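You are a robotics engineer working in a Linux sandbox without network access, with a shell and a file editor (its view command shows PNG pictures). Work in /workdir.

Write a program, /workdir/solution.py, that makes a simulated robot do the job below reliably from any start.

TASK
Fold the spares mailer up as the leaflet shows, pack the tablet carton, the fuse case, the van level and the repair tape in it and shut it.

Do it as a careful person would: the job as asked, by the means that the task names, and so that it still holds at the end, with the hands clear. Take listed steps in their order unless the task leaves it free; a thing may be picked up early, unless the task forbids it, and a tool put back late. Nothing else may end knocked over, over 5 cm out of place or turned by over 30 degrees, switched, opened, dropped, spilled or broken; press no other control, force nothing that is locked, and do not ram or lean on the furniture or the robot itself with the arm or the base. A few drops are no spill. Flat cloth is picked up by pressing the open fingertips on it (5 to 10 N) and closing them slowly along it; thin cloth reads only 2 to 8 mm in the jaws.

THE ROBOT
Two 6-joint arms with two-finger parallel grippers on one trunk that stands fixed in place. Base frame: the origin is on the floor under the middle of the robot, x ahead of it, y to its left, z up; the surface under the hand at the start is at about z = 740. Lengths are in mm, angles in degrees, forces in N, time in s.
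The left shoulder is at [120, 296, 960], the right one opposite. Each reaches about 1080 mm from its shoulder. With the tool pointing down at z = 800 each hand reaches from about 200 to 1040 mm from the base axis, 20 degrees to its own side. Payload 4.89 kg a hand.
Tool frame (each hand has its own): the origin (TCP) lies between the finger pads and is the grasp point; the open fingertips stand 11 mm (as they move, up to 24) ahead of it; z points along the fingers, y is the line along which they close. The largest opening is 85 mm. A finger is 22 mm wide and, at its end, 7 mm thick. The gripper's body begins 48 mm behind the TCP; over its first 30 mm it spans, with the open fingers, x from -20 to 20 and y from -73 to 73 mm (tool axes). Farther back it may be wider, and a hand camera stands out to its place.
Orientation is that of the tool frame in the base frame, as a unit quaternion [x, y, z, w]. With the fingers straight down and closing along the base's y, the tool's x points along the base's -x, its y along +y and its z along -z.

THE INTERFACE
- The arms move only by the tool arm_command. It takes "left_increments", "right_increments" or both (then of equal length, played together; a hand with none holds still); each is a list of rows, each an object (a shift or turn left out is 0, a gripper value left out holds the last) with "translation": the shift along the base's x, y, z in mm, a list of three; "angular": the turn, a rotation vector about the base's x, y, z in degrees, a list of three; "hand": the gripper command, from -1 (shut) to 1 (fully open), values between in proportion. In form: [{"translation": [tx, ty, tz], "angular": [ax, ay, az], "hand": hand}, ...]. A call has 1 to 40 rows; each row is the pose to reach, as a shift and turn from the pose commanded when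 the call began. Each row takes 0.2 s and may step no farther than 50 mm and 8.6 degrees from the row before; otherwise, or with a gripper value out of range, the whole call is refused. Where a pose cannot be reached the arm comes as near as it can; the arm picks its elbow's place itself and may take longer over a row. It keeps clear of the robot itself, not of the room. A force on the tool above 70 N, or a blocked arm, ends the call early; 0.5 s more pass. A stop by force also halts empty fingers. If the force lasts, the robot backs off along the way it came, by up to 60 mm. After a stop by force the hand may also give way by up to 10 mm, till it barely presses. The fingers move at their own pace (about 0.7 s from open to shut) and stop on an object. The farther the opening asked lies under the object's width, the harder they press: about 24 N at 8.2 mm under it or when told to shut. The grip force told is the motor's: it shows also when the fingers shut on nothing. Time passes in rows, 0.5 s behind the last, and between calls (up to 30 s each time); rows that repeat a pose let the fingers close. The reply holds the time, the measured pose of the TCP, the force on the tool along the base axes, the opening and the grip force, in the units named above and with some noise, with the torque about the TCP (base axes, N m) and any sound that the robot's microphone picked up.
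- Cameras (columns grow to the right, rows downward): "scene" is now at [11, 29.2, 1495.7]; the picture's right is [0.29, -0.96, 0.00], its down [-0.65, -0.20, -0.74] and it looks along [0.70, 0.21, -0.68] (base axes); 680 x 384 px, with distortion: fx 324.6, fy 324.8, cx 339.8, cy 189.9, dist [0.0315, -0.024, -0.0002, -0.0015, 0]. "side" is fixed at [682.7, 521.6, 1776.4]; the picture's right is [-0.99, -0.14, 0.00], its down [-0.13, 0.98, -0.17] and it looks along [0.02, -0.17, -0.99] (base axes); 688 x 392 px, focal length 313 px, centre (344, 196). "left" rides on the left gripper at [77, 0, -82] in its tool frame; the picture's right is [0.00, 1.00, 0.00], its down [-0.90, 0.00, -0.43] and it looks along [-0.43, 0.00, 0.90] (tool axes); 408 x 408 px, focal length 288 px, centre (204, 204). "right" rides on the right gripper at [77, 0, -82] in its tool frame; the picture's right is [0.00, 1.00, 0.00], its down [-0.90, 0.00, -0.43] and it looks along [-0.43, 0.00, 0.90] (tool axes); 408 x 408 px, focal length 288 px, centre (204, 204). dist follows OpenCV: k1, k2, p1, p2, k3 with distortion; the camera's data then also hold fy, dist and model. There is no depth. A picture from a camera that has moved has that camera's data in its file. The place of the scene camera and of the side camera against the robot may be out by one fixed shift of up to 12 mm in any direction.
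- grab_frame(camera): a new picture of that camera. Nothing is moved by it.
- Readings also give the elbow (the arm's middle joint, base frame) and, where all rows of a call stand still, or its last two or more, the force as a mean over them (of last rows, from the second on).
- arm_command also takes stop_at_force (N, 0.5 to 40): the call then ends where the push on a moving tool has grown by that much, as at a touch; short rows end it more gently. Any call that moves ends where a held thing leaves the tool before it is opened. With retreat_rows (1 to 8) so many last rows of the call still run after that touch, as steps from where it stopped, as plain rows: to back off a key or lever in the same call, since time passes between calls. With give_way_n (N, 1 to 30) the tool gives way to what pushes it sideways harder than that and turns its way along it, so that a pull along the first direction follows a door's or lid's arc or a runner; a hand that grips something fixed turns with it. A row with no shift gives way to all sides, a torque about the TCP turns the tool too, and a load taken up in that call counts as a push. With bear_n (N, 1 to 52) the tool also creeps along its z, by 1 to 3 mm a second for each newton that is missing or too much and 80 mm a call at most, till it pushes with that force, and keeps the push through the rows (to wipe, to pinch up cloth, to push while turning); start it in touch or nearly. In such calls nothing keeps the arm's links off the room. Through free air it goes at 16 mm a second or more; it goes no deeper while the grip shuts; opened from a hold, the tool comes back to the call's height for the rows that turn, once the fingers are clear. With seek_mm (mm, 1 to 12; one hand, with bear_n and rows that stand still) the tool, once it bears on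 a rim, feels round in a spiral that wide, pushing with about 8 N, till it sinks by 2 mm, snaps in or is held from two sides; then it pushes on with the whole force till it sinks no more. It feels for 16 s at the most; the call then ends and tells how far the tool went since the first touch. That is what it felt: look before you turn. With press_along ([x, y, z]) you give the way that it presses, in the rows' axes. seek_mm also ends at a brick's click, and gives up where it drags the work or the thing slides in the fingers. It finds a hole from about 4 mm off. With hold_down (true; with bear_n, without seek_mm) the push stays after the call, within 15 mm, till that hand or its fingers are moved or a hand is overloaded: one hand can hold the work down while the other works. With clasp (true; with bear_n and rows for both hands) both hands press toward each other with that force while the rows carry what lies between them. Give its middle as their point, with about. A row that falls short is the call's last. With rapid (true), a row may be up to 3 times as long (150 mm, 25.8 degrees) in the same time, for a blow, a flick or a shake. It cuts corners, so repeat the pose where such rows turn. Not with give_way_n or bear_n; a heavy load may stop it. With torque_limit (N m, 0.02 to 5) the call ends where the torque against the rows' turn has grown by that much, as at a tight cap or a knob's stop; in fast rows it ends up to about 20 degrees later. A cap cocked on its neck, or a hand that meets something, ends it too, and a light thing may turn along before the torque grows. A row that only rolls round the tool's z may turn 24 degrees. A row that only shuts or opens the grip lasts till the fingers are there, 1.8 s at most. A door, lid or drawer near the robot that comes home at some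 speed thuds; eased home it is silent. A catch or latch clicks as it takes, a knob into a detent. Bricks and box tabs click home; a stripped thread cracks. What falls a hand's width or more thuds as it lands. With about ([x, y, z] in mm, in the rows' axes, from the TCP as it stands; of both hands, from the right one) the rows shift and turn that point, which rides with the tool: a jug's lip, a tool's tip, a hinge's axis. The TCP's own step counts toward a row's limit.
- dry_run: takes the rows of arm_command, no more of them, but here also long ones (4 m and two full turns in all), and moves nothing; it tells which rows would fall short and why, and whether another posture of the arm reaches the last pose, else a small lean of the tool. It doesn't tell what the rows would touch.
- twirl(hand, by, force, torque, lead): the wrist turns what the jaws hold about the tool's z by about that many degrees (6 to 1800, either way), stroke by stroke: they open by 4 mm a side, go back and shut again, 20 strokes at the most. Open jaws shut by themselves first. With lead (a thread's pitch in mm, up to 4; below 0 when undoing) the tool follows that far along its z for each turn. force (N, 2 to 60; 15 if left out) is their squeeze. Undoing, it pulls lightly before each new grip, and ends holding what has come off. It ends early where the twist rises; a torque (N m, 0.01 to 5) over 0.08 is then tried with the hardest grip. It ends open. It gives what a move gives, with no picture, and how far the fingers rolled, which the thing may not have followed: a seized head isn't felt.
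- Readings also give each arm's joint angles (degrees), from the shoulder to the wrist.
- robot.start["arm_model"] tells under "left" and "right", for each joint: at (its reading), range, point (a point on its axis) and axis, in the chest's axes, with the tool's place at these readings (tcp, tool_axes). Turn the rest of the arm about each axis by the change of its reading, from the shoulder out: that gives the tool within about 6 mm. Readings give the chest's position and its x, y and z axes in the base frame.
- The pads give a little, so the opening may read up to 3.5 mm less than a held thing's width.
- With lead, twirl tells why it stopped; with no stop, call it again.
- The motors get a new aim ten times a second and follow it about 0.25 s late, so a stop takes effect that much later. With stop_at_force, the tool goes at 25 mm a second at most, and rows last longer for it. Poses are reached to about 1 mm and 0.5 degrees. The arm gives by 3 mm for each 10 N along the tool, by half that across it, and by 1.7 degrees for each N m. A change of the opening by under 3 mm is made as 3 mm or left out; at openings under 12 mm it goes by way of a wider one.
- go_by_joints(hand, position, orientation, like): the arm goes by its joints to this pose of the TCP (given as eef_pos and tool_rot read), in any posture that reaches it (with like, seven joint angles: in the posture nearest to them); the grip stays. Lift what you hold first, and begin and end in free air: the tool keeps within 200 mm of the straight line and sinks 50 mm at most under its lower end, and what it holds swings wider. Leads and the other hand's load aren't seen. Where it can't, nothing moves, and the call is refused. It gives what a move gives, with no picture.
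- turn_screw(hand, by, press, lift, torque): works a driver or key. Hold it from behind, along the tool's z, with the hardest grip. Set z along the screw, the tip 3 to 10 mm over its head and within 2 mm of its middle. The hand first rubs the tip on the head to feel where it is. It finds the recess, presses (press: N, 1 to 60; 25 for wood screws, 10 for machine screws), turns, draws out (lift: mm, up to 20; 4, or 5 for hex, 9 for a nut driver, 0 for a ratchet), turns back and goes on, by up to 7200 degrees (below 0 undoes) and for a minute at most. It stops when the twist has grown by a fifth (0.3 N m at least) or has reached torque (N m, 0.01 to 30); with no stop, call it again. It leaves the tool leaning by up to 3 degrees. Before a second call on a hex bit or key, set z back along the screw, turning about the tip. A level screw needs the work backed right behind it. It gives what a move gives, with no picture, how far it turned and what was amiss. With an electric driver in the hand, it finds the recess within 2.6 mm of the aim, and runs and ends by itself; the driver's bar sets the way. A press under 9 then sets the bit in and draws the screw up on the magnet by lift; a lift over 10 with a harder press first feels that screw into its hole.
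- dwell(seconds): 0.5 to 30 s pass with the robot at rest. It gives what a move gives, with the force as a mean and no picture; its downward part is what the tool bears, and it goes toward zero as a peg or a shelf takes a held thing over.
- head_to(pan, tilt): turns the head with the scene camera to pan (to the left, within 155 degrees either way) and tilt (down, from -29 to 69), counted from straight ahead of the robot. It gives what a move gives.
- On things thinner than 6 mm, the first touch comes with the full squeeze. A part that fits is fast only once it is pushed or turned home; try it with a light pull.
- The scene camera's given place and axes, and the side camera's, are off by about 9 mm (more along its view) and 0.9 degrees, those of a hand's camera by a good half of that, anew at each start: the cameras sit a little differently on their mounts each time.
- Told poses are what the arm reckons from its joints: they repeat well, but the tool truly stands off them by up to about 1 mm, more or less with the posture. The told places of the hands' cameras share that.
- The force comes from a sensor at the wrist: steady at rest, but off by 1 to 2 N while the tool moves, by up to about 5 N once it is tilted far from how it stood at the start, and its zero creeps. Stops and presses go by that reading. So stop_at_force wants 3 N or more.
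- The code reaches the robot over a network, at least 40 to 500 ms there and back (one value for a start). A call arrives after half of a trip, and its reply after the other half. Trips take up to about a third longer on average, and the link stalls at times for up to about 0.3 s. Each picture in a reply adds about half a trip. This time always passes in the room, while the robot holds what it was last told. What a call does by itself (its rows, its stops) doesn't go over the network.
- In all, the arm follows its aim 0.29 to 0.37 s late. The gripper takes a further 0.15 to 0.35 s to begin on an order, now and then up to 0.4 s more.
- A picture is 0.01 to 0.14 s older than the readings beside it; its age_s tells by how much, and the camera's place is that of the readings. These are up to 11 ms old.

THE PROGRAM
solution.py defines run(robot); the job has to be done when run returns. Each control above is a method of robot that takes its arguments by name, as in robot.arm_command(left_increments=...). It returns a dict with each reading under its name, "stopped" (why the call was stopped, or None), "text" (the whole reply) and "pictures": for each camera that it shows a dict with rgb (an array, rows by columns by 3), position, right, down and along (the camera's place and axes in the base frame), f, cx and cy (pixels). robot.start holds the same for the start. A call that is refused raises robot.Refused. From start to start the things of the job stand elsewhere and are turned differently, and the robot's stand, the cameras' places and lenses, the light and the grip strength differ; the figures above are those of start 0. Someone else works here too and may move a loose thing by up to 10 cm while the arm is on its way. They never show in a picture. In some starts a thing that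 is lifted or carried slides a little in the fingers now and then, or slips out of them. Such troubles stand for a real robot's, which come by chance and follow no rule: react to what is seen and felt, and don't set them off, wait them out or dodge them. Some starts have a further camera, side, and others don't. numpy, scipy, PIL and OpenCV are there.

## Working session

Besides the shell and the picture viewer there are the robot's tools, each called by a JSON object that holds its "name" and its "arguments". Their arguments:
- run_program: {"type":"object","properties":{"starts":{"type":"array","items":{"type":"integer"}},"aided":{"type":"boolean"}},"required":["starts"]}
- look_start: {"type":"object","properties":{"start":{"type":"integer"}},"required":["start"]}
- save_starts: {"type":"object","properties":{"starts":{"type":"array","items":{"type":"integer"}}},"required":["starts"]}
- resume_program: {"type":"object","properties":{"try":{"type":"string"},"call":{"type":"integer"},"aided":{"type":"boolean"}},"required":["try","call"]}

Start 0 reads:
t: 0.0
left_eef_pos: [583.7, 523.6, 997.0]
left_tool_rot: [0.0, 1.0, 0.001, 0.001]
left_wrist_force: [0.0, 0.0, 0.0]
left_moment: [0.0, 0.0, 0.0]
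left_grip_width: 85.3
left_grasp_force: 0.1
left_joint angles: [-25.7, 6.9, 0.0, 104.4, 111.5, 90.0, -25.7]
left_elbow: [109.0, 435.9, 1382.1]
right_eef_pos: [560.4, 13.6, 1053.0]
right_tool_rot: [0.001, 1.0, 0.001, 0.0]
right_wrist_force: [0.0, 0.0, 0.0]
right_moment: [0.0, 0.0, 0.0]
right_grip_width: 85.3
right_grasp_force: 0.0
right_joint angles: [29.2, 22.2, 0.0, 76.4, 98.7, 89.9, 29.3]
right_elbow: [197.1, -335.9, 1353.1]
chest position: [-0.2, 0.1, 960.1]
chest axes: [[1.0, 0.0, 0.0], [0.0, 1.0, 0.0], [0.0, 0.0, 1.0]]
head pan, tilt: [16.7, 42.6]
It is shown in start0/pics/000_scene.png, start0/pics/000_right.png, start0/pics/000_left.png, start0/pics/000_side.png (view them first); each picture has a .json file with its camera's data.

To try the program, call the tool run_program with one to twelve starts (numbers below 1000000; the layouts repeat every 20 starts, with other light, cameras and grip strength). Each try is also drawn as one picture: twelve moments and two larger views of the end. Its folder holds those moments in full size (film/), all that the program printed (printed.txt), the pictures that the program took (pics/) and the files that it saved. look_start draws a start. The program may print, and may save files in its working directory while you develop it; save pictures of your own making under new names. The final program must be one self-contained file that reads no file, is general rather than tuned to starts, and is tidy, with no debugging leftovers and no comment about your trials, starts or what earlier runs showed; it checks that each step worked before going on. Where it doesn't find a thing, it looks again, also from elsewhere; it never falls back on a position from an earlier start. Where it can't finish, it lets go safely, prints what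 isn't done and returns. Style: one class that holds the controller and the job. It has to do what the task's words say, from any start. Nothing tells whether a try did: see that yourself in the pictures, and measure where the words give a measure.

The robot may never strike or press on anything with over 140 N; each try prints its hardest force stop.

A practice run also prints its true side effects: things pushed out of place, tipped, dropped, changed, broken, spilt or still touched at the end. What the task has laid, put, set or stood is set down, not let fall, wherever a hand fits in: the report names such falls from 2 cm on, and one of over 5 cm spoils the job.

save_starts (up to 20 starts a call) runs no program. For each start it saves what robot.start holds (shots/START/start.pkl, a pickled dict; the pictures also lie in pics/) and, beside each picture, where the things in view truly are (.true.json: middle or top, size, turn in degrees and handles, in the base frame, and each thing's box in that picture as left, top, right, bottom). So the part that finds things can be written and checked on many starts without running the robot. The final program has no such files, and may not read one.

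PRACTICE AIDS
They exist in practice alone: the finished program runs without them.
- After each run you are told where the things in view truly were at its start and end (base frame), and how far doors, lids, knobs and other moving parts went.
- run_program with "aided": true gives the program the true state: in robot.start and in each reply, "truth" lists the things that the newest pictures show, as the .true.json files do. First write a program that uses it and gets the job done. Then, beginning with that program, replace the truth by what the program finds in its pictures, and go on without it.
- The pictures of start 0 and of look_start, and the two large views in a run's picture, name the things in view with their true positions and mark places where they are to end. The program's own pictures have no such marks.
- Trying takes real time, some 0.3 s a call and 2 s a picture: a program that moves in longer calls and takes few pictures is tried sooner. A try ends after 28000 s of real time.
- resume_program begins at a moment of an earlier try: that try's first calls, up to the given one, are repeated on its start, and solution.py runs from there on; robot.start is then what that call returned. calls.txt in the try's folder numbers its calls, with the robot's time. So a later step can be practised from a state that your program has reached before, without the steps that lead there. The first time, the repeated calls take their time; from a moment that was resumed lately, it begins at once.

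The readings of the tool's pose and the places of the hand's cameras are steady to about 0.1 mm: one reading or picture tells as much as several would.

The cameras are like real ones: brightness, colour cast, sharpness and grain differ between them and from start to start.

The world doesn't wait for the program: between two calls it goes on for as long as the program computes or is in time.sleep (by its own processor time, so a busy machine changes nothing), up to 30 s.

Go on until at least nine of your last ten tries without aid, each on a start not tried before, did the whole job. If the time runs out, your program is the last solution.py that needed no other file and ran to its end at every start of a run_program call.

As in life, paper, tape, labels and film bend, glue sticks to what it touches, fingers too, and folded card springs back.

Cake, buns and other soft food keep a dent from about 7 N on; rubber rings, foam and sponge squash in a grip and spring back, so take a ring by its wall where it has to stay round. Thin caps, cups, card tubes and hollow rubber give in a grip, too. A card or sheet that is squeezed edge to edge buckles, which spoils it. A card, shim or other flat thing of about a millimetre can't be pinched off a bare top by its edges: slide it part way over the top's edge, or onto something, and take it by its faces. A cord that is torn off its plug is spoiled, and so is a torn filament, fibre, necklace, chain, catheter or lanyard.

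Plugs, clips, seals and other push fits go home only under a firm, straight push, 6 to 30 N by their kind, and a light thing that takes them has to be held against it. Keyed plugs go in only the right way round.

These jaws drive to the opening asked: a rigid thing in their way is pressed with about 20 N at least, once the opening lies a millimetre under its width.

```bash
cd /workdir; ls -laR . | head -60; cat start0/pics/*.json; nproc; free -g; python3 -c "import cv2, scipy, numpy; print(cv2.__version__, scipy.__version__, numpy.__version__)"
```

```text
.:
total 16
drwxr-xr-x  4 agent agent 4096 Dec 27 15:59 .
drwxr-xr-x 22 root  root  4096 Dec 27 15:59 ..
drwxr-xr-x  2 agent agent 4096 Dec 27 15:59 pics
drwxr-xr-x  3 agent agent 4096 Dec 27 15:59 start0

./pics:
total 8
drwxr-xr-x 2 agent agent 4096 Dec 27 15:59 .
drwxr-xr-x 4 agent agent 4096 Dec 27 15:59 ..

./start0:
total 12
drwxr-xr-x 3 agent agent 4096 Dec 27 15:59 .
drwxr-xr-x 4 agent agent 4096 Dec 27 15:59 ..
drwxr-xr-x 2 agent agent 4096 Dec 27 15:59 pics

./start0/pics:
total 1408
drwxr-xr-x 2 agent agent   4096 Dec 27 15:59 .
drwxr-xr-x 3 agent agent   4096 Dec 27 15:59 ..
-rw-r--r-- 1 agent agent    193 Jan  1  1970 000_left.json
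-rw-r--r-- 1 agent agent 245962 Jan  1  1970 000_left.png
-rw-r--r-- 1 agent agent    192 Jan  1  1970 000_right.json
-rw-r--r-- 1 agent agent 269868 Jan  1  1970 000_right.png
-rw-r--r-- 1 agent agent    272 Jan  1  1970 000_scene.json
-rw-r--r-- 1 agent agent 430355 Jan  1  1970 000_scene.png
-rw-r--r-- 1 agent agent    196 Jan  1  1970 000_side.json
-rw-r--r-- 1 agent agent 458776 Jan  1  1970 000_side.png
{"position": [507.1, 522.9, 1078.2], "right": [-0.0007, 1.0, 0.0012], "down": [0.9026, 0.0001, 0.4305], "along": [0.4305, 0.0013, -0.9026], "f": 287.8, "cx": 204.0, "cy": 204.0, "age_s": 0.047}{"position": [483.3, 12.8, 1133.9], "right": [0.0015, 1.0, 0.0019], "down": [0.9028, -0.0021, 0.4301], "along": [0.4301, 0.0011, -0.9028], "f": 287.8, "cx": 204.0, "cy": 204.0, "age_s": 0.034}{"position": [11.0, 29.2, 1495.7], "right": [0.2881, -0.9576, 0.0], "down": [-0.6484, -0.1951, -0.7359], "along": [0.7047, 0.212, -0.6771], "f": 324.6, "cx": 339.8, "cy": 189.9, "fy": 324.8, "dist": [0.0315, -0.024, -0.0002, -0.0015, 0], "model": "radial", "age_s": 0.026}{"position": [682.7, 521.6, 1776.4], "right": [-0.9907, -0.1361, 0.0], "down": [-0.1342, 0.9763, -0.1696], "along": [0.0231, -0.168, -0.9855], "f": 313.2, "cx": 344.0, "cy": 196.0, "age_s": 0.086}2
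               total        used        free      shared  buff/cache   available
Mem:               3           0           3           0           0           3
Swap:              0           0           0
4.12.0 1.16.1 2.3.5
```

View /workdir/start0/pics/000_scene.png

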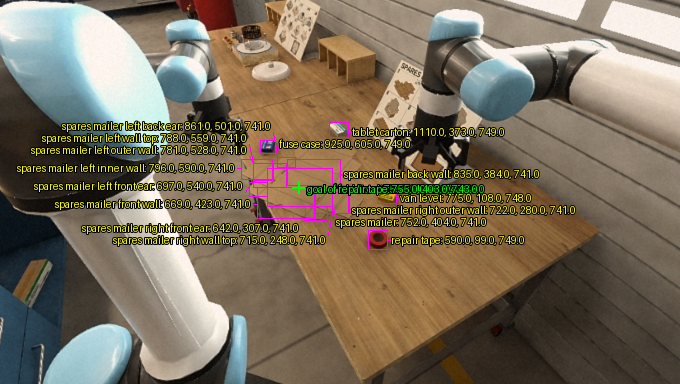

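View /workdir/start0/pics/000_right.png

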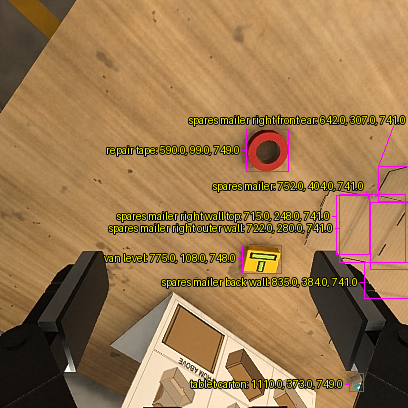

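View /workdir/start0/pics/000_left.png

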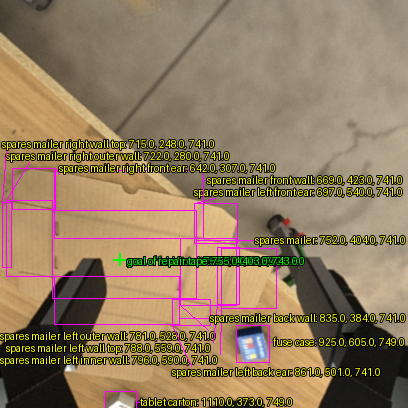

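View /workdir/start0/pics/000_side.png

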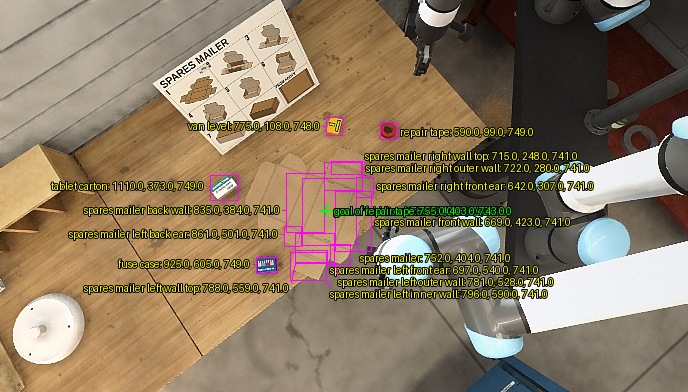

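{"name": "save_starts", "arguments": {"starts": [0,1,2,3,4,5,6,7,8,9,10,11,12,13,14,15,16,17,18,19]}}

```text
shots/0: start.pkl, pics/000_scene.true.json, pics/000_right.true.json, pics/000_left.true.json, pics/000_side.true.json
shots/1: start.pkl, pics/000_scene.true.json, pics/000_right.true.json, pics/000_left.true.json, pics/000_side.true.json
shots/2: start.pkl, pics/000_scene.true.json, pics/000_right.true.json, pics/000_left.true.json, pics/000_side.true.json
shots/3: start.pkl, pics/000_scene.true.json, pics/000_right.true.json, pics/000_left.true.json, pics/000_side.true.json
shots/4: start.pkl, pics/000_scene.true.json, pics/000_right.true.json, pics/000_left.true.json, pics/000_side.true.json
shots/5: start.pkl, pics/000_scene.true.json, pics/000_right.true.json, pics/000_left.true.json, pics/000_side.true.json
shots/6: start.pkl, pics/000_scene.true.json, pics/000_right.true.json, pics/000_left.true.json, pics/000_side.true.json
shots/7: start.pkl, pics/000_scene.true.json, pics/000_right.true.json, pics/000_left.true.json, pics/000_side.true.json
shots/8: start.pkl, pics/000_scene.true.json, pics/000_right.true.json, pics/000_left.true.json, pics/000_side.true.json
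shots/9: start.pkl, pics/000_scene.true.json, pics/000_right.true.json, pics/000_left.true.json, pics/000_side.true.json
shots/10: start.pkl, pics/000_scene.true.json, pics/000_right.true.json, pics/000_left.true.json, pics/000_side.true.json
shots/11: start.pkl, pics/000_scene.true.json, pics/000_right.true.json, pics/000_left.true.json, pics/000_side.true.json
shots/12: start.pkl, pics/000_scene.true.json, pics/000_right.true.json, pics/000_left.true.json, pics/000_side.true.json
shots/13: start.pkl, pics/000_scene.true.json, pics/000_right.true.json, pics/000_left.true.json, pics/000_side.true.json
shots/14: start.pkl, pics/000_scene.true.json, pics/000_right.true.json, pics/000_left.true.json, pics/000_side.true.json
shots/15: start.pkl, pics/000_scene.true.json, pics/000_right.true.json, pics/000_left.true.json, pics/000_side.true.json
shots/16: start.pkl, pics/000_scene.true.json, pics/000_right.true.json, pics/000_left.true.json, pics/000_side.true.json
shots/17: start.pkl, pics/000_scene.true.json, pics/000_right.true.json, pics/000_left.true.json, pics/000_side.true.json
shots/18: start.pkl, pics/000_scene.true.json, pics/000_right.true.json, pics/000_left.true.json, pics/000_side.true.json
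shots/19: start.pkl, pics/000_scene.true.json, pics/000_right.true.json, pics/000_left.true.json, pics/000_side.true.json
```

```bash
cd /workdir; ls shots/0 shots/0/pics; cat shots/0/pics/000_side.true.json; python3 -c "
import pickle
d=pickle.load(open('shots/0/start.pkl','rb'))
for k,v in d.items():
    if k!='pictures': print(k, ':', v)
"
```

```text
shots/0:
pics
start.pkl

shots/0/pics:
000_left.json
000_left.png
000_left.true.json
000_right.json
000_right.png
000_right.true.json
000_scene.json
000_scene.png
000_scene.true.json
000_side.json
000_side.png
000_side.true.json
{"time_s": 0.0, "things": [{"name": "spares mailer", "centre": [752.0, 404.0, 741.0], "size": [196.0, 113.0, 3.0], "yaw": -103.0, "tilt": 0, "foot_top_z": [740.0, 743.0], "box": [302, 178, 356, 245]}, {"name": "tablet carton", "centre": [1110.0, 373.0, 749.0], "size": [78.0, 46.0, 19.0], "yaw": -134.0, "tilt": 0, "foot_top_z": [740.0, 759.0], "box": [210, 175, 238, 200]}, {"name": "spares mailer inside", "top": [755.0, 403.0, 743.0], "size": [152.0, 86.0], "yaw": -103.0}, {"name": "fuse case", "centre": [925.0, 605.0, 749.0], "size": [62.0, 44.0, 18.0], "yaw": 14.0, "tilt": 0, "foot_top_z": [740.0, 758.0], "box": [256, 257, 277, 273]}, {"name": "van level", "centre": [775.0, 108.0, 748.0], "size": [56.0, 44.0, 16.0], "yaw": 84.0, "tilt": 0, "foot_top_z": [740.0, 756.0], "box": [326, 117, 342, 135]}, {"name": "repair tape", "centre": [590.0, 99.0, 749.0], "size": [54.0, 54.0, 19.0], "yaw": 19.0, "tilt": 0, "foot_top_z": [740.0, 759.0], "box": [380, 122, 396, 139]}, {"name": "spares mailer left front ear", "centre": [697.0, 540.0, 741.0], "handles": [[706.0, 558.0, 741.0]], "moves": "turns", "axis": [0.97, -0.23, 0.0], "pivot": [690.0, 516.0, 741.0], "now": -0.0, "shut_open": [90.0, 0.0], "box":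 [330, 244, 350, 264]}, {"name": "spares mailer front wall", "centre": [669.0, 423.0, 741.0], "moves": "turns", "axis": [0.23, 0.97, 0.0], "pivot": [697.0, 417.0, 741.0], "now": 0.0, "shut_open": [90.0, 0.0], "box": [335, 191, 371, 251]}, {"name": "spares mailer left outer wall", "centre": [781.0, 528.0, 741.0], "moves": "turns", "axis": [0.97, -0.23, 0.0], "pivot": [774.0, 499.0, 741.0], "now": -0.0, "shut_open": [90.0, 0.0], "box": [295, 233, 334, 262]}, {"name": "spares mailer left wall top", "centre": [788.0, 559.0, 741.0], "moves": "turns", "axis": [0.97, -0.23, 0.0], "pivot": [788.0, 556.0, 741.0], "now": 0.0, "shut_open": [90.0, 0.0], "box": [295, 250, 327, 263]}, {"name": "spares mailer left inner wall", "centre": [796.0, 590.0, 741.0], "handles": [[801.0, 610.0, 741.0]], "moves": "turns", "axis": [0.97, -0.23, 0.0], "pivot": [789.0, 562.0, 741.0], "now": 0.0, "shut_open": [90.0, 0.0], "box": [290, 252, 326, 280]}, {"name": "spares mailer right front ear", "centre": [642.0, 307.0, 741.0], "handles": [[641.0, 287.0, 741.0]], "moves": "turns", "axis": [-0.97, 0.23, 0.0], "pivot": [646.0, 331.0, 741.0], "now": -0.0, "shut_open": [90.0, 0.0], "box": [356, 177, 373, 197]}, {"name": "spares mailer left back ear", "centre": [861.0, 501.0, 741.0], "handles": [[862.0, 521.0, 741.0]], "moves": "turns", "axis": [0.97, -0.23, 0.0], "pivot": [857.0, 476.0, 741.0], "now": 0.0, "shut_open": [90.0, 0.0], "box": [284, 226, 301, 246]}, {"name": "spares mailer right outer wall", "centre": [722.0, 280.0, 741.0], "moves": "turns", "axis": [-0.97, 0.23, 0.0], "pivot": [729.0, 308.0, 741.0], "now": -0.0, "shut_open": [90.0, 0.0], "box": [324, 162, 362, 190]}, {"name": "spares mailer back wall", "centre": [835.0, 384.0, 741.0], "moves": "turns", "axis": [-0.23, -0.97, 0.0], "pivot": [807.0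, 391.0, 741.0], "now": -0.0, "shut_open": [90.0, 0.0], "box": [286, 173, 324, 232]}, {"name": "spares mailer right wall top", "centre": [715.0, 248.0, 741.0], "moves": "turns", "axis": [-0.97, 0.23, 0.0], "pivot": [716.0, 252.0, 741.0], "now": 0.0, "shut_open": [90.0, 0.0], "box": [331, 161, 361, 174]}]}stopped : None
text : t: 0.0
left_eef_pos: [583.7, 523.6, 997.0]
left_tool_rot: [0.0, 1.0, 0.001, 0.001]
left_wrist_force: [0.0, 0.0, 0.0]
left_moment: [0.0, 0.0, 0.0]
left_grip_width: 85.3
left_grasp_force: 0.1
left_joint angles: [-25.7, 6.9, 0.0, 104.4, 111.5, 90.0, -25.7]
left_elbow: [109.0, 435.9, 1382.1]
right_eef_pos: [560.4, 13.6, 1053.0]
right_tool_rot: [0.001, 1.0, 0.001, 0.0]
right_wrist_force: [0.0, 0.0, 0.0]
right_moment: [0.0, 0.0, 0.0]
right_grip_width: 85.3
right_grasp_force: 0.0
right_joint angles: [29.2, 22.2, 0.0, 76.4, 98.7, 89.9, 29.3]
right_elbow: [197.1, -335.9, 1353.1]
chest position: [-0.2, 0.1, 960.1]
chest axes: [[1.0, 0.0, 0.0], [0.0, 1.0, 0.0], [0.0, 0.0, 1.0]]
head pan, tilt: [16.7, 42.6]
t : 0.0
left_eef_pos : [583.7, 523.6, 997.0]
left_tool_rot : [0.0, 1.0, 0.001, 0.001]
left_wrist_force : [0.0, 0.0, 0.0]
left_moment : [0.0, 0.0, 0.0]
left_grip_width : 85.3
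left_grasp_force : 0.1
left_joint angles : [-25.7, 6.9, 0.0, 104.4, 111.5, 90.0, -25.7]
left_elbow : [109.0, 435.9, 1382.1]
right_eef_pos : [560.4, 13.6, 1053.0]
right_tool_rot : [0.001, 1.0, 0.001, 0.0]
right_wrist_force : [0.0, 0.0, 0.0]
right_moment : [0.0, 0.0, 0.0]
right_grip_width : 85.3
right_grasp_force : 0.0
right_joint angles : [29.2, 22.2, 0.0, 76.4, 98.7, 89.9, 29.3]
right_elbow : [197.1, -335.9, 1353.1]
chest position : [-0.2, 0.1, 960.1]
chest axes : [[1.0, 0.0, 0.0], [0.0, 1.0, 0.0], [0.0, 0.0, 1.0]]
head pan, tilt : [16.7, 42.6]
arm_model : {'left': {'at': [-25.7, 6.95, 0.0, 104.45, 111.49, 90.03, -25.65], 'range': [[-170.0, 170.0], [-95.0, 112.0], [0.0, 0.0], [2.0, 164.0], [-66.0, 273.0], [-170.0, 170.0], [-175.0, 175.0]], 'point': [[60.0, 420.0, 0.0], [119.8, 295.6, 0.0], [119.8, 295.6, 0.0], [109.4, 436.0, 421.9], [438.2, 594.3, 278.9], [493.3, 479.8, 278.9], [583.5, 523.3, 179.0]], 'axis': [[0.0, 0.0, -1.0], [-0.4336, 0.9011, 0.0], [0.0, 0.0, 0.0], [-0.4336, 0.9011, 0.0], [0.4336, -0.9011, 0.0], [0.9011, 0.4336, 0.0017], [-0.0013, -0.0013, 1.0]], 'slides': [False, False, False, False, False, False, False], 'tcp': [583.7, 523.5, 37.0], 'tool_axes': [[-1.0, -0.0008, -0.0013], [-0.0008, 1.0, 0.0013], [0.0013, 0.0013, -1.0]]}, 'right': {'at': [29.2, 22.2, 0.0, 76.41, 98.68, 89.92, 29.26], 'range': [[-170.0, 170.0], [-95.0, 112.0], [0.0, 0.0], [2.0, 164.0], [-66.0, 273.0], [-170.0, 170.0], [-175.0, 175.0]], 'point': [[60.0, -420.0, 0.0], [-7.3, -299.5, 0.0], [-7.3, -299.5, 0.0], [196.8, -335.6, 393.5], [535.1, -146.5, 334.8], [473.1, -35.6, 334.8], [560.5, 13.4, 234.9]], 'axis': [[0.0, 0.0, 1.0], [-0.4878, 0.8729, 0.0], [0.0, 0.0, 0.0], [-0.4878, 0.8729, 0.0], [0.4878, -0.8729, 0.0], [-0.8729, -0.4878, -0.0012], [0.0004, 0.0019, -1.0]], 'slides': [False, False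, False, False, False, False, False], 'tcp': [560.5, 13.6, 92.9], 'tool_axes': [[-1.0, 0.001, -0.0004], [0.001, 1.0, 0.0019], [0.0004, 0.0019, -1.0]]}}
```

```bash
cd /workdir; cat > sum.py <<'E'
import json,glob,pickle
for s in range(20):
    th={}
    for f in glob.glob(f'shots/{s}/pics/*.true.json'):
        for t in json.load(open(f))['things']: th[t['name']]=t
    d=pickle.load(open(f'shots/{s}/start.pkl','rb'))
    print(s, list(d['pictures']), d['left_eef_pos'], d['right_eef_pos'], d['head pan, tilt'], d['chest position'], d['arm_model']['left']['point'][0])
    for n,t in th.items():
        if 'size' in t: print('    ',n,t.get('centre',t.get('top')),t['size'],t['yaw'])
    if s<3: print([n for n in th if 'size' not in th[n]])
E
python3 sum.py
python3 -c "
from PIL import Image
for n in ['side','scene','left','right']:
    im=Image.open(f'shots/0/pics/000_{n}.png'); im.resize((im.width*2,im.height*2),Image.LANCZOS).save(f'/tmp/{n}.png')
"
```

```text
0 ['scene', 'right', 'left', 'side'] [583.7, 523.6, 997.0] [560.4, 13.6, 1053.0] [16.7, 42.6] [-0.2, 0.1, 960.1] [60.0, 420.0, 0.0]
     spares mailer [752.0, 404.0, 741.0] [196.0, 113.0, 3.0] -103.0
     tablet carton [1110.0, 373.0, 749.0] [78.0, 46.0, 19.0] -134.0
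     spares mailer inside [755.0, 403.0, 743.0] [152.0, 86.0] -103.0
     fuse case [925.0, 605.0, 749.0] [62.0, 44.0, 18.0] 14.0
     van level [775.0, 108.0, 748.0] [56.0, 44.0, 16.0] 84.0
     repair tape [590.0, 99.0, 749.0] [54.0, 54.0, 19.0] 19.0
['spares mailer left front ear', 'spares mailer front wall', 'spares mailer left outer wall', 'spares mailer left wall top', 'spares mailer left inner wall', 'spares mailer right front ear', 'spares mailer left back ear', 'spares mailer right outer wall', 'spares mailer back wall', 'spares mailer right wall top']
1 ['scene', 'right', 'left', 'side'] [601.0, 529.1, 993.5] [559.8, -17.3, 979.2] [18.7, 42.7] [-0.1, -0.0, 960.0] [60.0, 420.0, 0.0]
     spares mailer [755.0, 407.0, 741.0] [196.0, 113.0, 3.0] -130.0
     tablet carton [1003.0, 648.0, 749.0] [78.0, 46.0, 19.0] 34.0
     spares mailer inside [758.0, 405.0, 743.0] [152.0, 86.0] -130.0
     fuse case [1089.0, 455.0, 749.0] [62.0, 44.0, 18.0] 41.0
     van level [657.0, 154.0, 748.0] [56.0, 44.0, 16.0] 85.0
     repair tape [651.0, 17.0, 749.0] [54.0, 54.0, 19.0] -153.0
['spares mailer front wall', 'spares mailer right front ear', 'spares mailer left front ear', 'spares mailer right outer wall', 'spares mailer left outer wall', 'spares mailer right wall top', 'spares mailer left wall top', 'spares mailer right inner wall', 'spares mailer left inner wall', 'spares mailer back wall']
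2 ['scene', 'right', 'left', 'side'] [546.1, 453.1, 1043.3] [560.6, 4.6, 1040.6] [16.2, 43.7] [0.1, 0.1, 959.9] [60.0, 420.0, 0.0]
     spares mailer [722.0, 390.0, 741.0] [196.0, 113.0, 3.0] -141.0
     tablet carton [1099.0, 363.0, 749.0] [78.0, 46.0, 19.0] -91.0
     spares mailer inside [725.0, 387.0, 743.0] [152.0, 86.0] -141.0
     fuse case [1061.0, 462.0, 749.0] [62.0, 44.0, 18.0] 27.0
     van level [583.0, 65.0, 748.0] [56.0, 44.0, 16.0] 17.0
     repair tape [775.0, 46.0, 749.0] [54.0, 54.0, 19.0] -178.0
['spares mailer right front ear', 'spares mailer front wall', 'spares mailer right outer wall', 'spares mailer right wall top', 'spares mailer right inner wall', 'spares mailer left front ear', 'spares mailer right back ear', 'spares mailer right lid wing', 'spares mailer back wall', 'spares mailer left outer wall']
3 ['scene', 'right', 'left', 'side'] [624.7, 442.1, 1017.5] [551.7, -97.5, 982.8] [17.8, 44.1] [-0.1, 0.0, 959.9] [60.0, 420.0, 0.0]
     spares mailer [722.0, 257.0, 741.0] [196.0, 113.0, 3.0] -96.0
     tablet carton [1092.0, 431.0, 749.0] [78.0, 46.0, 19.0] -130.0
     spares mailer inside [726.0, 257.0, 743.0] [152.0, 86.0] -96.0
     fuse case [918.0, 428.0, 749.0] [62.0, 44.0, 18.0] -116.0
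     van level [601.0, 60.0, 748.0] [56.0, 44.0, 16.0] -62.0
     repair tape [793.0, 46.0, 749.0] [54.0, 54.0, 19.0] 62.0
4 ['scene', 'right', 'left', 'side'] [646.8, 303.0, 1037.8] [544.9, -131.4, 1003.3] [4.9, 46.0] [0.0, 0.1, 960.0] [60.0, 420.0, 0.0]
     spares mailer [779.0, 151.0, 741.0] [196.0, 113.0, 3.0] -173.0
     tablet carton [1025.0, -16.0, 749.0] [78.0, 46.0, 19.0] 1.0
     spares mailer inside [779.0, 147.0, 743.0] [152.0, 86.0] -173.0
     fuse case [1059.0, 198.0, 749.0] [62.0, 44.0, 18.0] 129.0
     van level [467.0, 126.0, 748.0] [56.0, 44.0, 16.0] -37.0
     repair tape [583.0, -121.0, 749.0] [54.0, 54.0, 19.0] -21.0
     leaflet [740.0, -310.0, 873.0] [420.0, 193.0, 265.0] -178.0
5 ['scene', 'right', 'left', 'side'] [546.8, 489.9, 1008.5] [560.3, -15.9, 982.3] [13.3, 43.4] [-0.0, 0.0, 960.1] [60.0, 420.0, 0.0]
     spares mailer [722.0, 353.0, 741.0] [196.0, 113.0, 3.0] -156.0
     tablet carton [1018.0, 423.0, 749.0] [78.0, 46.0, 19.0] 132.0
     spares mailer inside [724.0, 349.0, 743.0] [152.0, 86.0] -156.0
     fuse case [1097.0, 458.0, 749.0] [62.0, 44.0, 18.0] 133.0
     van level [542.0, 133.0, 748.0] [56.0, 44.0, 16.0] -18.0
     repair tape [844.0, -36.0, 749.0] [54.0, 54.0, 19.0] 134.0
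6 ['scene', 'right', 'left', 'side'] [641.5, 385.7, 978.4] [568.9, -208.0, 1032.0] [-3.0, 50.3] [0.1, -0.1, 959.9] [60.0, 420.0, 0.0]
     spares mailer [793.0, 153.0, 741.0] [196.0, 113.0, 3.0] -172.0
     tablet carton [1019.0, -23.0, 749.0] [78.0, 46.0, 19.0] -120.0
     spares mailer inside [794.0, 149.0, 743.0] [152.0, 86.0] -172.0
     fuse case [1080.0, 147.0, 749.0] [62.0, 44.0, 18.0] -123.0
     van level [421.0, -6.0, 748.0] [56.0, 44.0, 16.0] -75.0
     repair tape [610.0, -25.0, 749.0] [54.0, 54.0, 19.0] 78.0
7 ['scene', 'right', 'left', 'side'] [448.2, 402.4, 1025.0] [559.2, -37.1, 981.6] [12.6, 44.2] [-0.3, 0.0, 960.0] [60.0, 420.0, 0.0]
     spares mailer [748.0, 360.0, 741.0] [196.0, 113.0, 3.0] -116.0
     tablet carton [1058.0, 505.0, 749.0] [78.0, 46.0, 19.0] 104.0
     spares mailer inside [751.0, 358.0, 743.0] [152.0, 86.0] -116.0
     fuse case [946.0, 470.0, 749.0] [62.0, 44.0, 18.0] 47.0
     van level [572.0, 169.0, 748.0] [56.0, 44.0, 16.0] 68.0
     repair tape [718.0, 73.0, 749.0] [54.0, 54.0, 19.0] 24.0
8 ['scene', 'right', 'left', 'side'] [499.9, 401.5, 1036.1] [560.2, -18.0, 1041.0] [13.2, 41.6] [-0.2, 0.2, 959.9] [60.0, 420.0, 0.0]
     spares mailer [798.0, 337.0, 741.0] [196.0, 113.0, 3.0] -142.0
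     tablet carton [1061.0, 354.0, 749.0] [78.0, 46.0, 19.0] -23.0
     spares mailer inside [800.0, 334.0, 743.0] [152.0, 86.0] -142.0
     fuse case [1060.0, 580.0, 749.0] [62.0, 44.0, 18.0] 15.0
     van level [687.0, -17.0, 748.0] [56.0, 44.0, 16.0] -139.0
     repair tape [698.0, 125.0, 749.0] [54.0, 54.0, 19.0] -50.0
9 ['scene', 'right', 'left', 'side'] [544.3, 309.7, 1068.2] [593.8, -192.0, 980.9] [-16.0, 38.5] [-0.1, 0.1, 960.2] [60.0, 420.0, 0.0]
     spares mailer [775.0, 133.0, 741.0] [196.0, 113.0, 3.0] 156.0
     tablet carton [1004.0, 180.0, 749.0] [78.0, 46.0, 19.0] -24.0
     spares mailer inside [773.0, 129.0, 743.0] [152.0, 86.0] 156.0
     fuse case [1061.0, -79.0, 749.0] [62.0, 44.0, 18.0] -175.0
     van level [503.0, 43.0, 748.0] [56.0, 44.0, 16.0] 131.0
     repair tape [486.0, -49.0, 749.0] [54.0, 54.0, 19.0] 37.0
     leaflet [881.0, -301.0, 873.0] [420.0, 193.0, 265.0] -178.0
10 ['scene', 'right', 'left', 'side'] [487.5, 526.4, 1053.6] [557.9, -57.9, 1040.3] [12.4, 40.4] [-0.1, 0.0, 960.2] [60.0, 420.0, 0.0]
     spares mailer [780.0, 334.0, 741.0] [196.0, 113.0, 3.0] -106.0
     tablet carton [1077.0, 454.0, 749.0] [78.0, 46.0, 19.0] 84.0
     spares mailer inside [784.0, 332.0, 743.0] [152.0, 86.0] -106.0
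     fuse case [995.0, 547.0, 749.0] [62.0, 44.0, 18.0] 28.0
     van level [706.0, 51.0, 748.0] [56.0, 44.0, 16.0] -101.0
     repair tape [844.0, 96.0, 749.0] [54.0, 54.0, 19.0] 54.0
11 ['scene', 'right', 'left', 'side'] [427.5, 437.0, 1028.7] [593.8, -38.8, 1012.1] [20.4, 44.2] [0.0, -0.0, 960.0] [60.0, 420.0, 0.0]
     spares mailer [743.0, 390.0, 741.0] [196.0, 113.0, 3.0] -107.0
     tablet carton [960.0, 550.0, 749.0] [78.0, 46.0, 19.0] 116.0
     spares mailer inside [747.0, 389.0, 743.0] [152.0, 86.0] -107.0
     fuse case [1102.0, 439.0, 749.0] [62.0, 44.0, 18.0] -43.0
     van level [673.0, 100.0, 748.0] [56.0, 44.0, 16.0] -49.0
     repair tape [510.0, 144.0, 749.0] [54.0, 54.0, 19.0] -160.0
12 ['scene', 'right', 'left', 'side'] [588.5, 461.1, 1000.3] [550.7, -102.3, 1015.8] [9.5, 42.6] [-0.0, -0.0, 960.0] [60.0, 420.0, 0.0]
     spares mailer [795.0, 247.0, 741.0] [196.0, 113.0, 3.0] -140.0
     tablet carton [1072.0, 454.0, 749.0] [78.0, 46.0, 19.0] 25.0
     spares mailer inside [797.0, 244.0, 743.0] [152.0, 86.0] -140.0
     fuse case [1083.0, 255.0, 749.0] [62.0, 44.0, 18.0] 1.0
     van level [727.0, -150.0, 748.0] [56.0, 44.0, 16.0] -89.0
     repair tape [923.0, -89.0, 749.0] [54.0, 54.0, 19.0] 7.0
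13 ['scene', 'right', 'left', 'side'] [492.7, 558.4, 1082.5] [474.1, 31.1, 1073.1] [22.2, 46.2] [-0.0, 0.1, 960.0] [60.0, 420.0, 0.0]
     spares mailer [715.0, 395.0, 741.0] [196.0, 113.0, 3.0] -129.0
     tablet carton [1043.0, 483.0, 749.0] [78.0, 46.0, 19.0] 106.0
     spares mailer inside [719.0, 393.0, 743.0] [152.0, 86.0] -129.0
     fuse case [1078.0, 326.0, 749.0] [62.0, 44.0, 18.0] 37.0
     van level [488.0, 84.0, 748.0] [56.0, 44.0, 16.0] 152.0
     repair tape [719.0, 77.0, 749.0] [54.0, 54.0, 19.0] 112.0
14 ['scene', 'right', 'left', 'side'] [513.8, 576.8, 1008.7] [558.2, -50.8, 1067.4] [20.9, 42.8] [-0.0, 0.0, 960.0] [60.0, 420.0, 0.0]
     spares mailer [834.0, 398.0, 741.0] [196.0, 113.0, 3.0] 124.0
     tablet carton [951.0, 621.0, 749.0] [78.0, 46.0, 19.0] -82.0
     spares mailer inside [831.0, 396.0, 743.0] [152.0, 86.0] 124.0
     fuse case [1100.0, 469.0, 749.0] [62.0, 44.0, 18.0] 57.0
     van level [649.0, 77.0, 748.0] [56.0, 44.0, 16.0] -46.0
     repair tape [755.0, 73.0, 749.0] [54.0, 54.0, 19.0] -153.0
15 ['scene', 'right', 'left', 'side'] [473.2, 509.1, 1043.4] [560.2, 18.8, 1031.8] [12.0, 44.4] [-0.1, 0.1, 959.9] [60.0, 420.0, 0.0]
     spares mailer [741.0, 383.0, 741.0] [196.0, 113.0, 3.0] -131.0
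     tablet carton [1112.0, 329.0, 749.0] [78.0, 46.0, 19.0] -57.0
     spares mailer inside [744.0, 380.0, 743.0] [152.0, 86.0] -131.0
     fuse case [1079.0, 444.0, 749.0] [62.0, 44.0, 18.0] 111.0
     van level [540.0, 170.0, 748.0] [56.0, 44.0, 16.0] -157.0
     repair tape [679.0, 101.0, 749.0] [54.0, 54.0, 19.0] 10.0
16 ['scene', 'right', 'left', 'side'] [459.9, 449.1, 1062.8] [559.9, -20.8, 1023.1] [16.5, 43.6] [0.0, 0.1, 959.9] [60.0, 420.0, 0.0]
     spares mailer [801.0, 374.0, 741.0] [196.0, 113.0, 3.0] -124.0
     tablet carton [1091.0, 482.0, 749.0] [78.0, 46.0, 19.0] 138.0
     spares mailer inside [804.0, 372.0, 743.0] [152.0, 86.0] -124.0
     fuse case [1001.0, 438.0, 749.0] [62.0, 44.0, 18.0] 145.0
     van level [554.0, 102.0, 748.0] [56.0, 44.0, 16.0] 16.0
     repair tape [698.0, 98.0, 749.0] [54.0, 54.0, 19.0] -28.0
17 ['scene', 'right', 'left', 'side'] [491.5, 542.8, 1029.4] [560.0, 11.2, 1020.5] [14.1, 44.6] [-0.2, 0.2, 960.0] [60.0, 420.0, 0.0]
     spares mailer [769.0, 400.0, 741.0] [196.0, 113.0, 3.0] -130.0
     tablet carton [1057.0, 529.0, 749.0] [78.0, 46.0, 19.0] -178.0
     spares mailer inside [772.0, 398.0, 743.0] [152.0, 86.0] -130.0
     fuse case [998.0, 443.0, 749.0] [62.0, 44.0, 18.0] -21.0
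     van level [627.0, 31.0, 748.0] [56.0, 44.0, 16.0] 151.0
     repair tape [529.0, 146.0, 749.0] [54.0, 54.0, 19.0] 33.0
18 ['scene', 'right', 'left', 'side'] [463.4, 511.0, 1062.3] [604.9, -46.1, 1007.0] [15.0, 43.4] [0.1, -0.1, 959.9] [60.0, 420.0, 0.0]
     spares mailer [741.0, 289.0, 741.0] [196.0, 113.0, 3.0] -162.0
     tablet carton [1091.0, 542.0, 749.0] [78.0, 46.0, 19.0] 160.0
     spares mailer inside [742.0, 285.0, 743.0] [152.0, 86.0] -162.0
     fuse case [975.0, 464.0, 749.0] [62.0, 44.0, 18.0] -152.0
     van level [549.0, 110.0, 748.0] [56.0, 44.0, 16.0] 58.0
     repair tape [659.0, -9.0, 749.0] [54.0, 54.0, 19.0] -1.0
19 ['scene', 'right', 'left', 'side'] [576.6, 449.9, 1061.9] [558.4, -42.6, 988.5] [14.8, 41.0] [0.1, 0.1, 960.0] [60.0, 420.0, 0.0]
     spares mailer [714.0, 356.0, 741.0] [196.0, 113.0, 3.0] -106.0
     tablet carton [1063.0, 534.0, 749.0] [78.0, 46.0, 19.0] -140.0
     spares mailer inside [718.0, 355.0, 743.0] [152.0, 86.0] -106.0
     fuse case [1020.0, 415.0, 749.0] [62.0, 44.0, 18.0] -99.0
     van level [682.0, 41.0, 748.0] [56.0, 44.0, 16.0] -113.0
     repair tape [790.0, 48.0, 749.0] [54.0, 54.0, 19.0] -45.0
```

View /tmp/side.png

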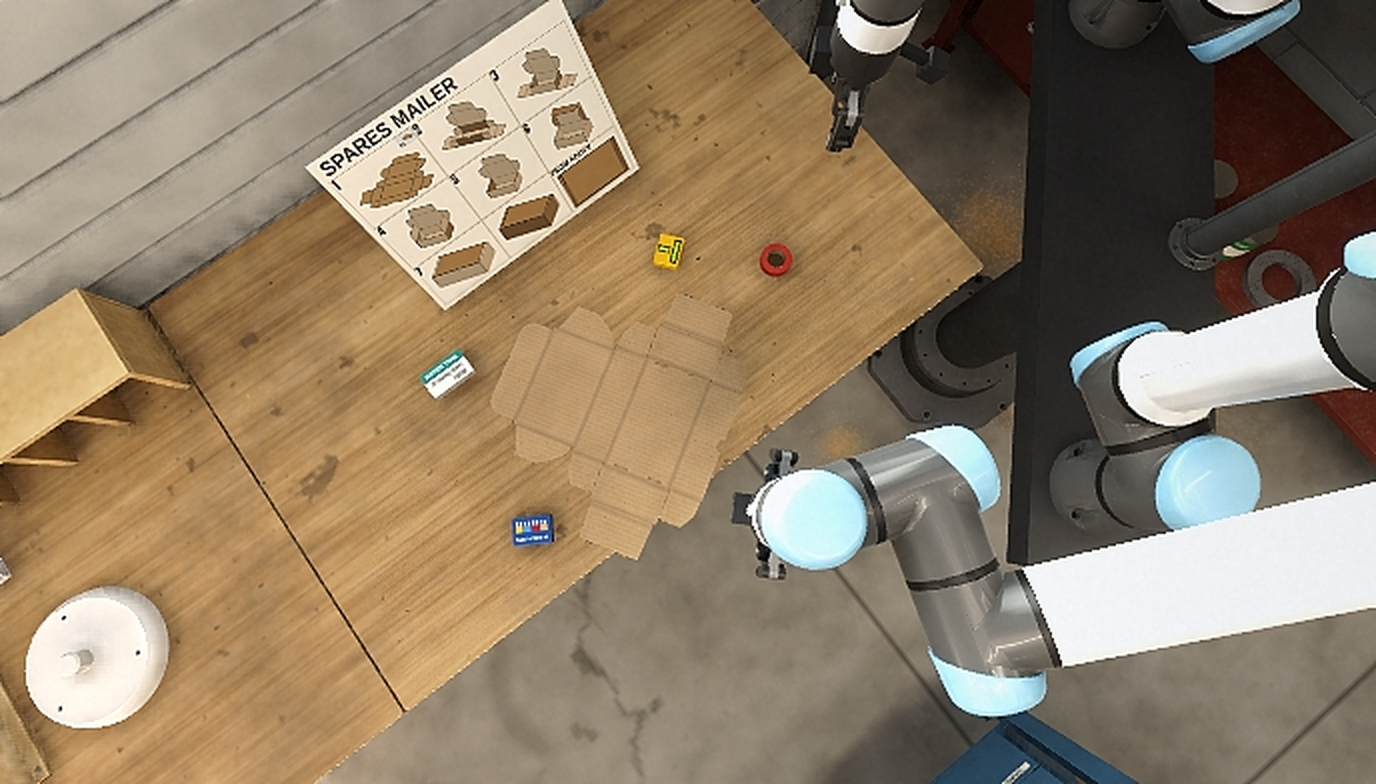

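View /tmp/scene.png

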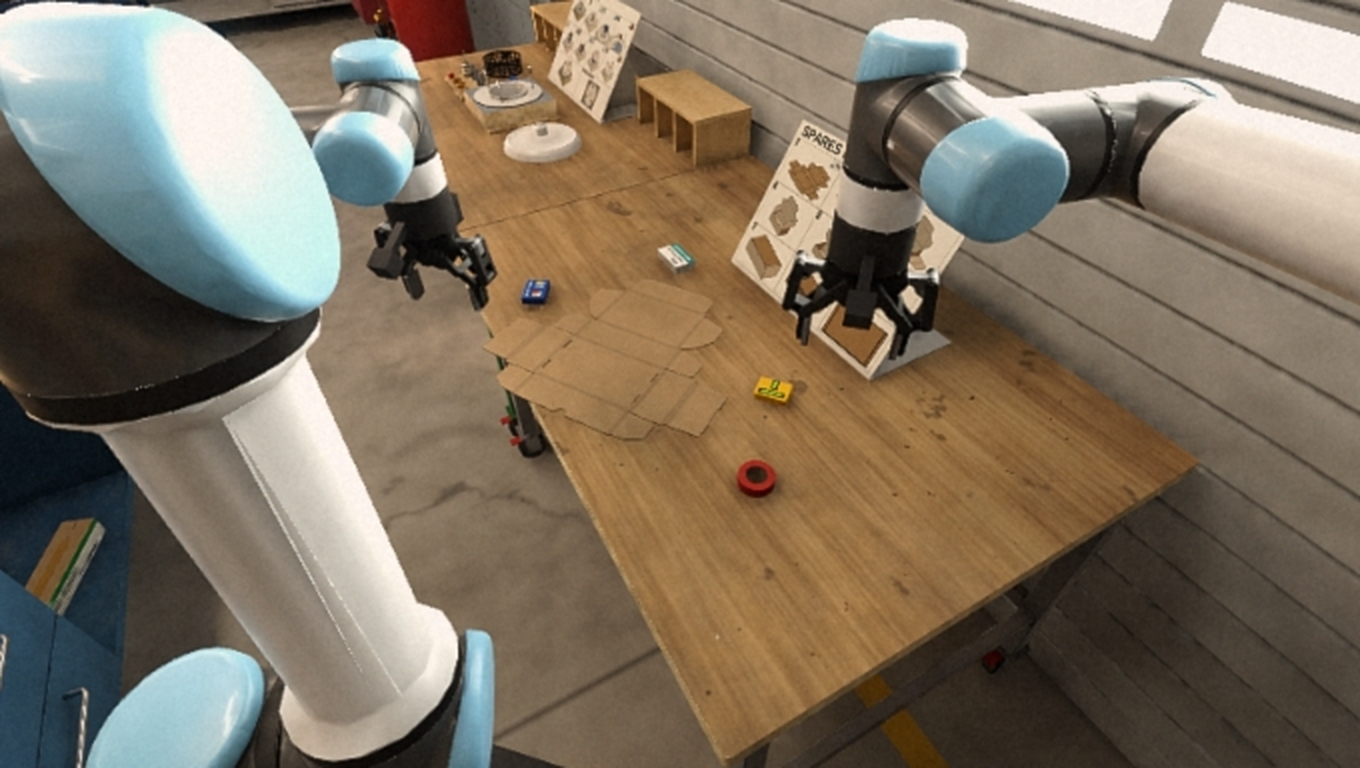

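```bash
cd /workdir; python3 -c "
from PIL import Image, ImageDraw
for k in range(2):
  M=Image.new('RGB',(688*3,392*4))
  for i in range(10):
    s=k*10+i
    im=Image.open(f'shots/{s}/pics/000_side.png').convert('RGB').resize((688,392)); ImageDraw.Draw(im).text((5,5),str(s),fill=(255,0,0))
    M.paste(im,((i%3)*688,(i//3)*392))
  M.save(f'/tmp/m{k}.png')
"
python3 - <<'E'
import json,glob
th={}
for s in range(20):
    for f in glob.glob(f'/workdir/shots/{s}/pics/*.true.json'):
        T=json.load(open(f))['things']
        m=[t for t in T if t['name']=='spares mailer']
        if not m: continue
        m=m[0]
        import numpy as np
        a=np.radians(m['yaw']); R=np.array([[np.cos(a),np.sin(a),0],[-np.sin(a),np.cos(a),0],[0,0,1]])
        for t in T:
            if 'pivot' in t:
                c=np.array(m['centre'])
                th.setdefault(t['name'],[]).append((R@(np.array(t['centre'])-c),R@(np.array(t['pivot'])-c),R@np.array(t['axis']),R@(np.array(t.get('handles',[c])[0])-c),t['shut_open']))
for n,v in th.items():
    print(n,len(v),*[np.round(np.mean([x[i] for x in v],0),1) for i in range(4)],v[0][4])
E
```

```text
spares mailer left front ear 56 [-119.6  -84.2    0. ] [-94.9 -86.2   0. ] [0. 1. 0.] [-139.4  -80.2    0. ] [90.0, 0.0]
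spares mailer front wall 72 [  0.1 -85.4   0. ] [  0.1 -56.5   0. ] [-1.  0.  0.] [0. 0. 0.] [90.0, 0.0]
spares mailer left outer wall 28 [-127.3    0.     0. ] [-98.   0.   0.] [0. 1. 0.] [0. 0. 0.] [90.0, 0.0]
spares mailer left wall top 20 [-1.597e+02  1.000e-01  0.000e+00] [-1.563e+02  1.000e-01  0.000e+00] [0. 1. 0.] [0. 0. 0.] [90.0, 0.0]
spares mailer left inner wall 16 [-191.7    0.2    0. ] [-1.629e+02  1.000e-01  0.000e+00] [0. 1. 0.] [-212.3    0.4    0. ] [90.0, 0.0]
spares mailer right front ear 80 [119.9 -84.3   0. ] [ 95.1 -86.2   0. ] [-0. -1.  0.] [139.6 -80.5   0. ] [90.0, 0.0]
spares mailer left back ear 8 [-119.7   84.1    0. ] [-94.7  86.3   0. ] [0. 1. 0.] [-138.9   80.4    0. ] [90.0, 0.0]
spares mailer right outer wall 76 [127.6  -0.3   0. ] [98.4 -0.1  0. ] [-0. -1.  0.] [0. 0. 0.] [90.0, 0.0]
spares mailer back wall 28 [ 0.3 85.7  0. ] [ 0.1 56.6  0. ] [ 1. -0.  0.] [0. 0. 0.] [90.0, 0.0]
spares mailer right wall top 80 [ 1.6e+02 -1.0e-01  0.0e+00] [156.3  -0.    0. ] [-0. -1.  0.] [0. 0. 0.] [90.0, 0.0]
spares mailer right inner wall 76 [191.8  -0.    0. ] [1.632e+02 1.000e-01 0.000e+00] [-0. -1.  0.] [212.5   0.    0. ] [90.0, 0.0]
spares mailer right back ear 52 [120.   84.2   0. ] [95.  86.3  0. ] [-0. -1.  0.] [139.5  80.2   0. ] [90.0, 0.0]
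spares mailer right lid wing 48 [108.5 170.4   0. ] [ 87.1 167.8   0. ] [-0. -1.  0.] [128.1 182.2   0. ] [90.0, 0.0]
spares mailer tuck flap 24 [1.000e-01 2.495e+02 0.000e+00] [2.000e-01 2.242e+02 0.000e+00] [ 1. -0.  0.] [1.000e-01 2.673e+02 0.000e+00] [90.0, 0.0]
spares mailer lid 20 [ -0.  169.6   0. ] [1.000e-01 1.148e+02 0.000e+00] [ 1. -0.  0.] [0. 0. 0.] [90.0, 0.0]
spares mailer left lid wing 4 [-107.8  170.9    0. ] [-86.9 168.2   0. ] [0. 1. 0.] [-128.   181.7    0. ] [90.0, 0.0]
```

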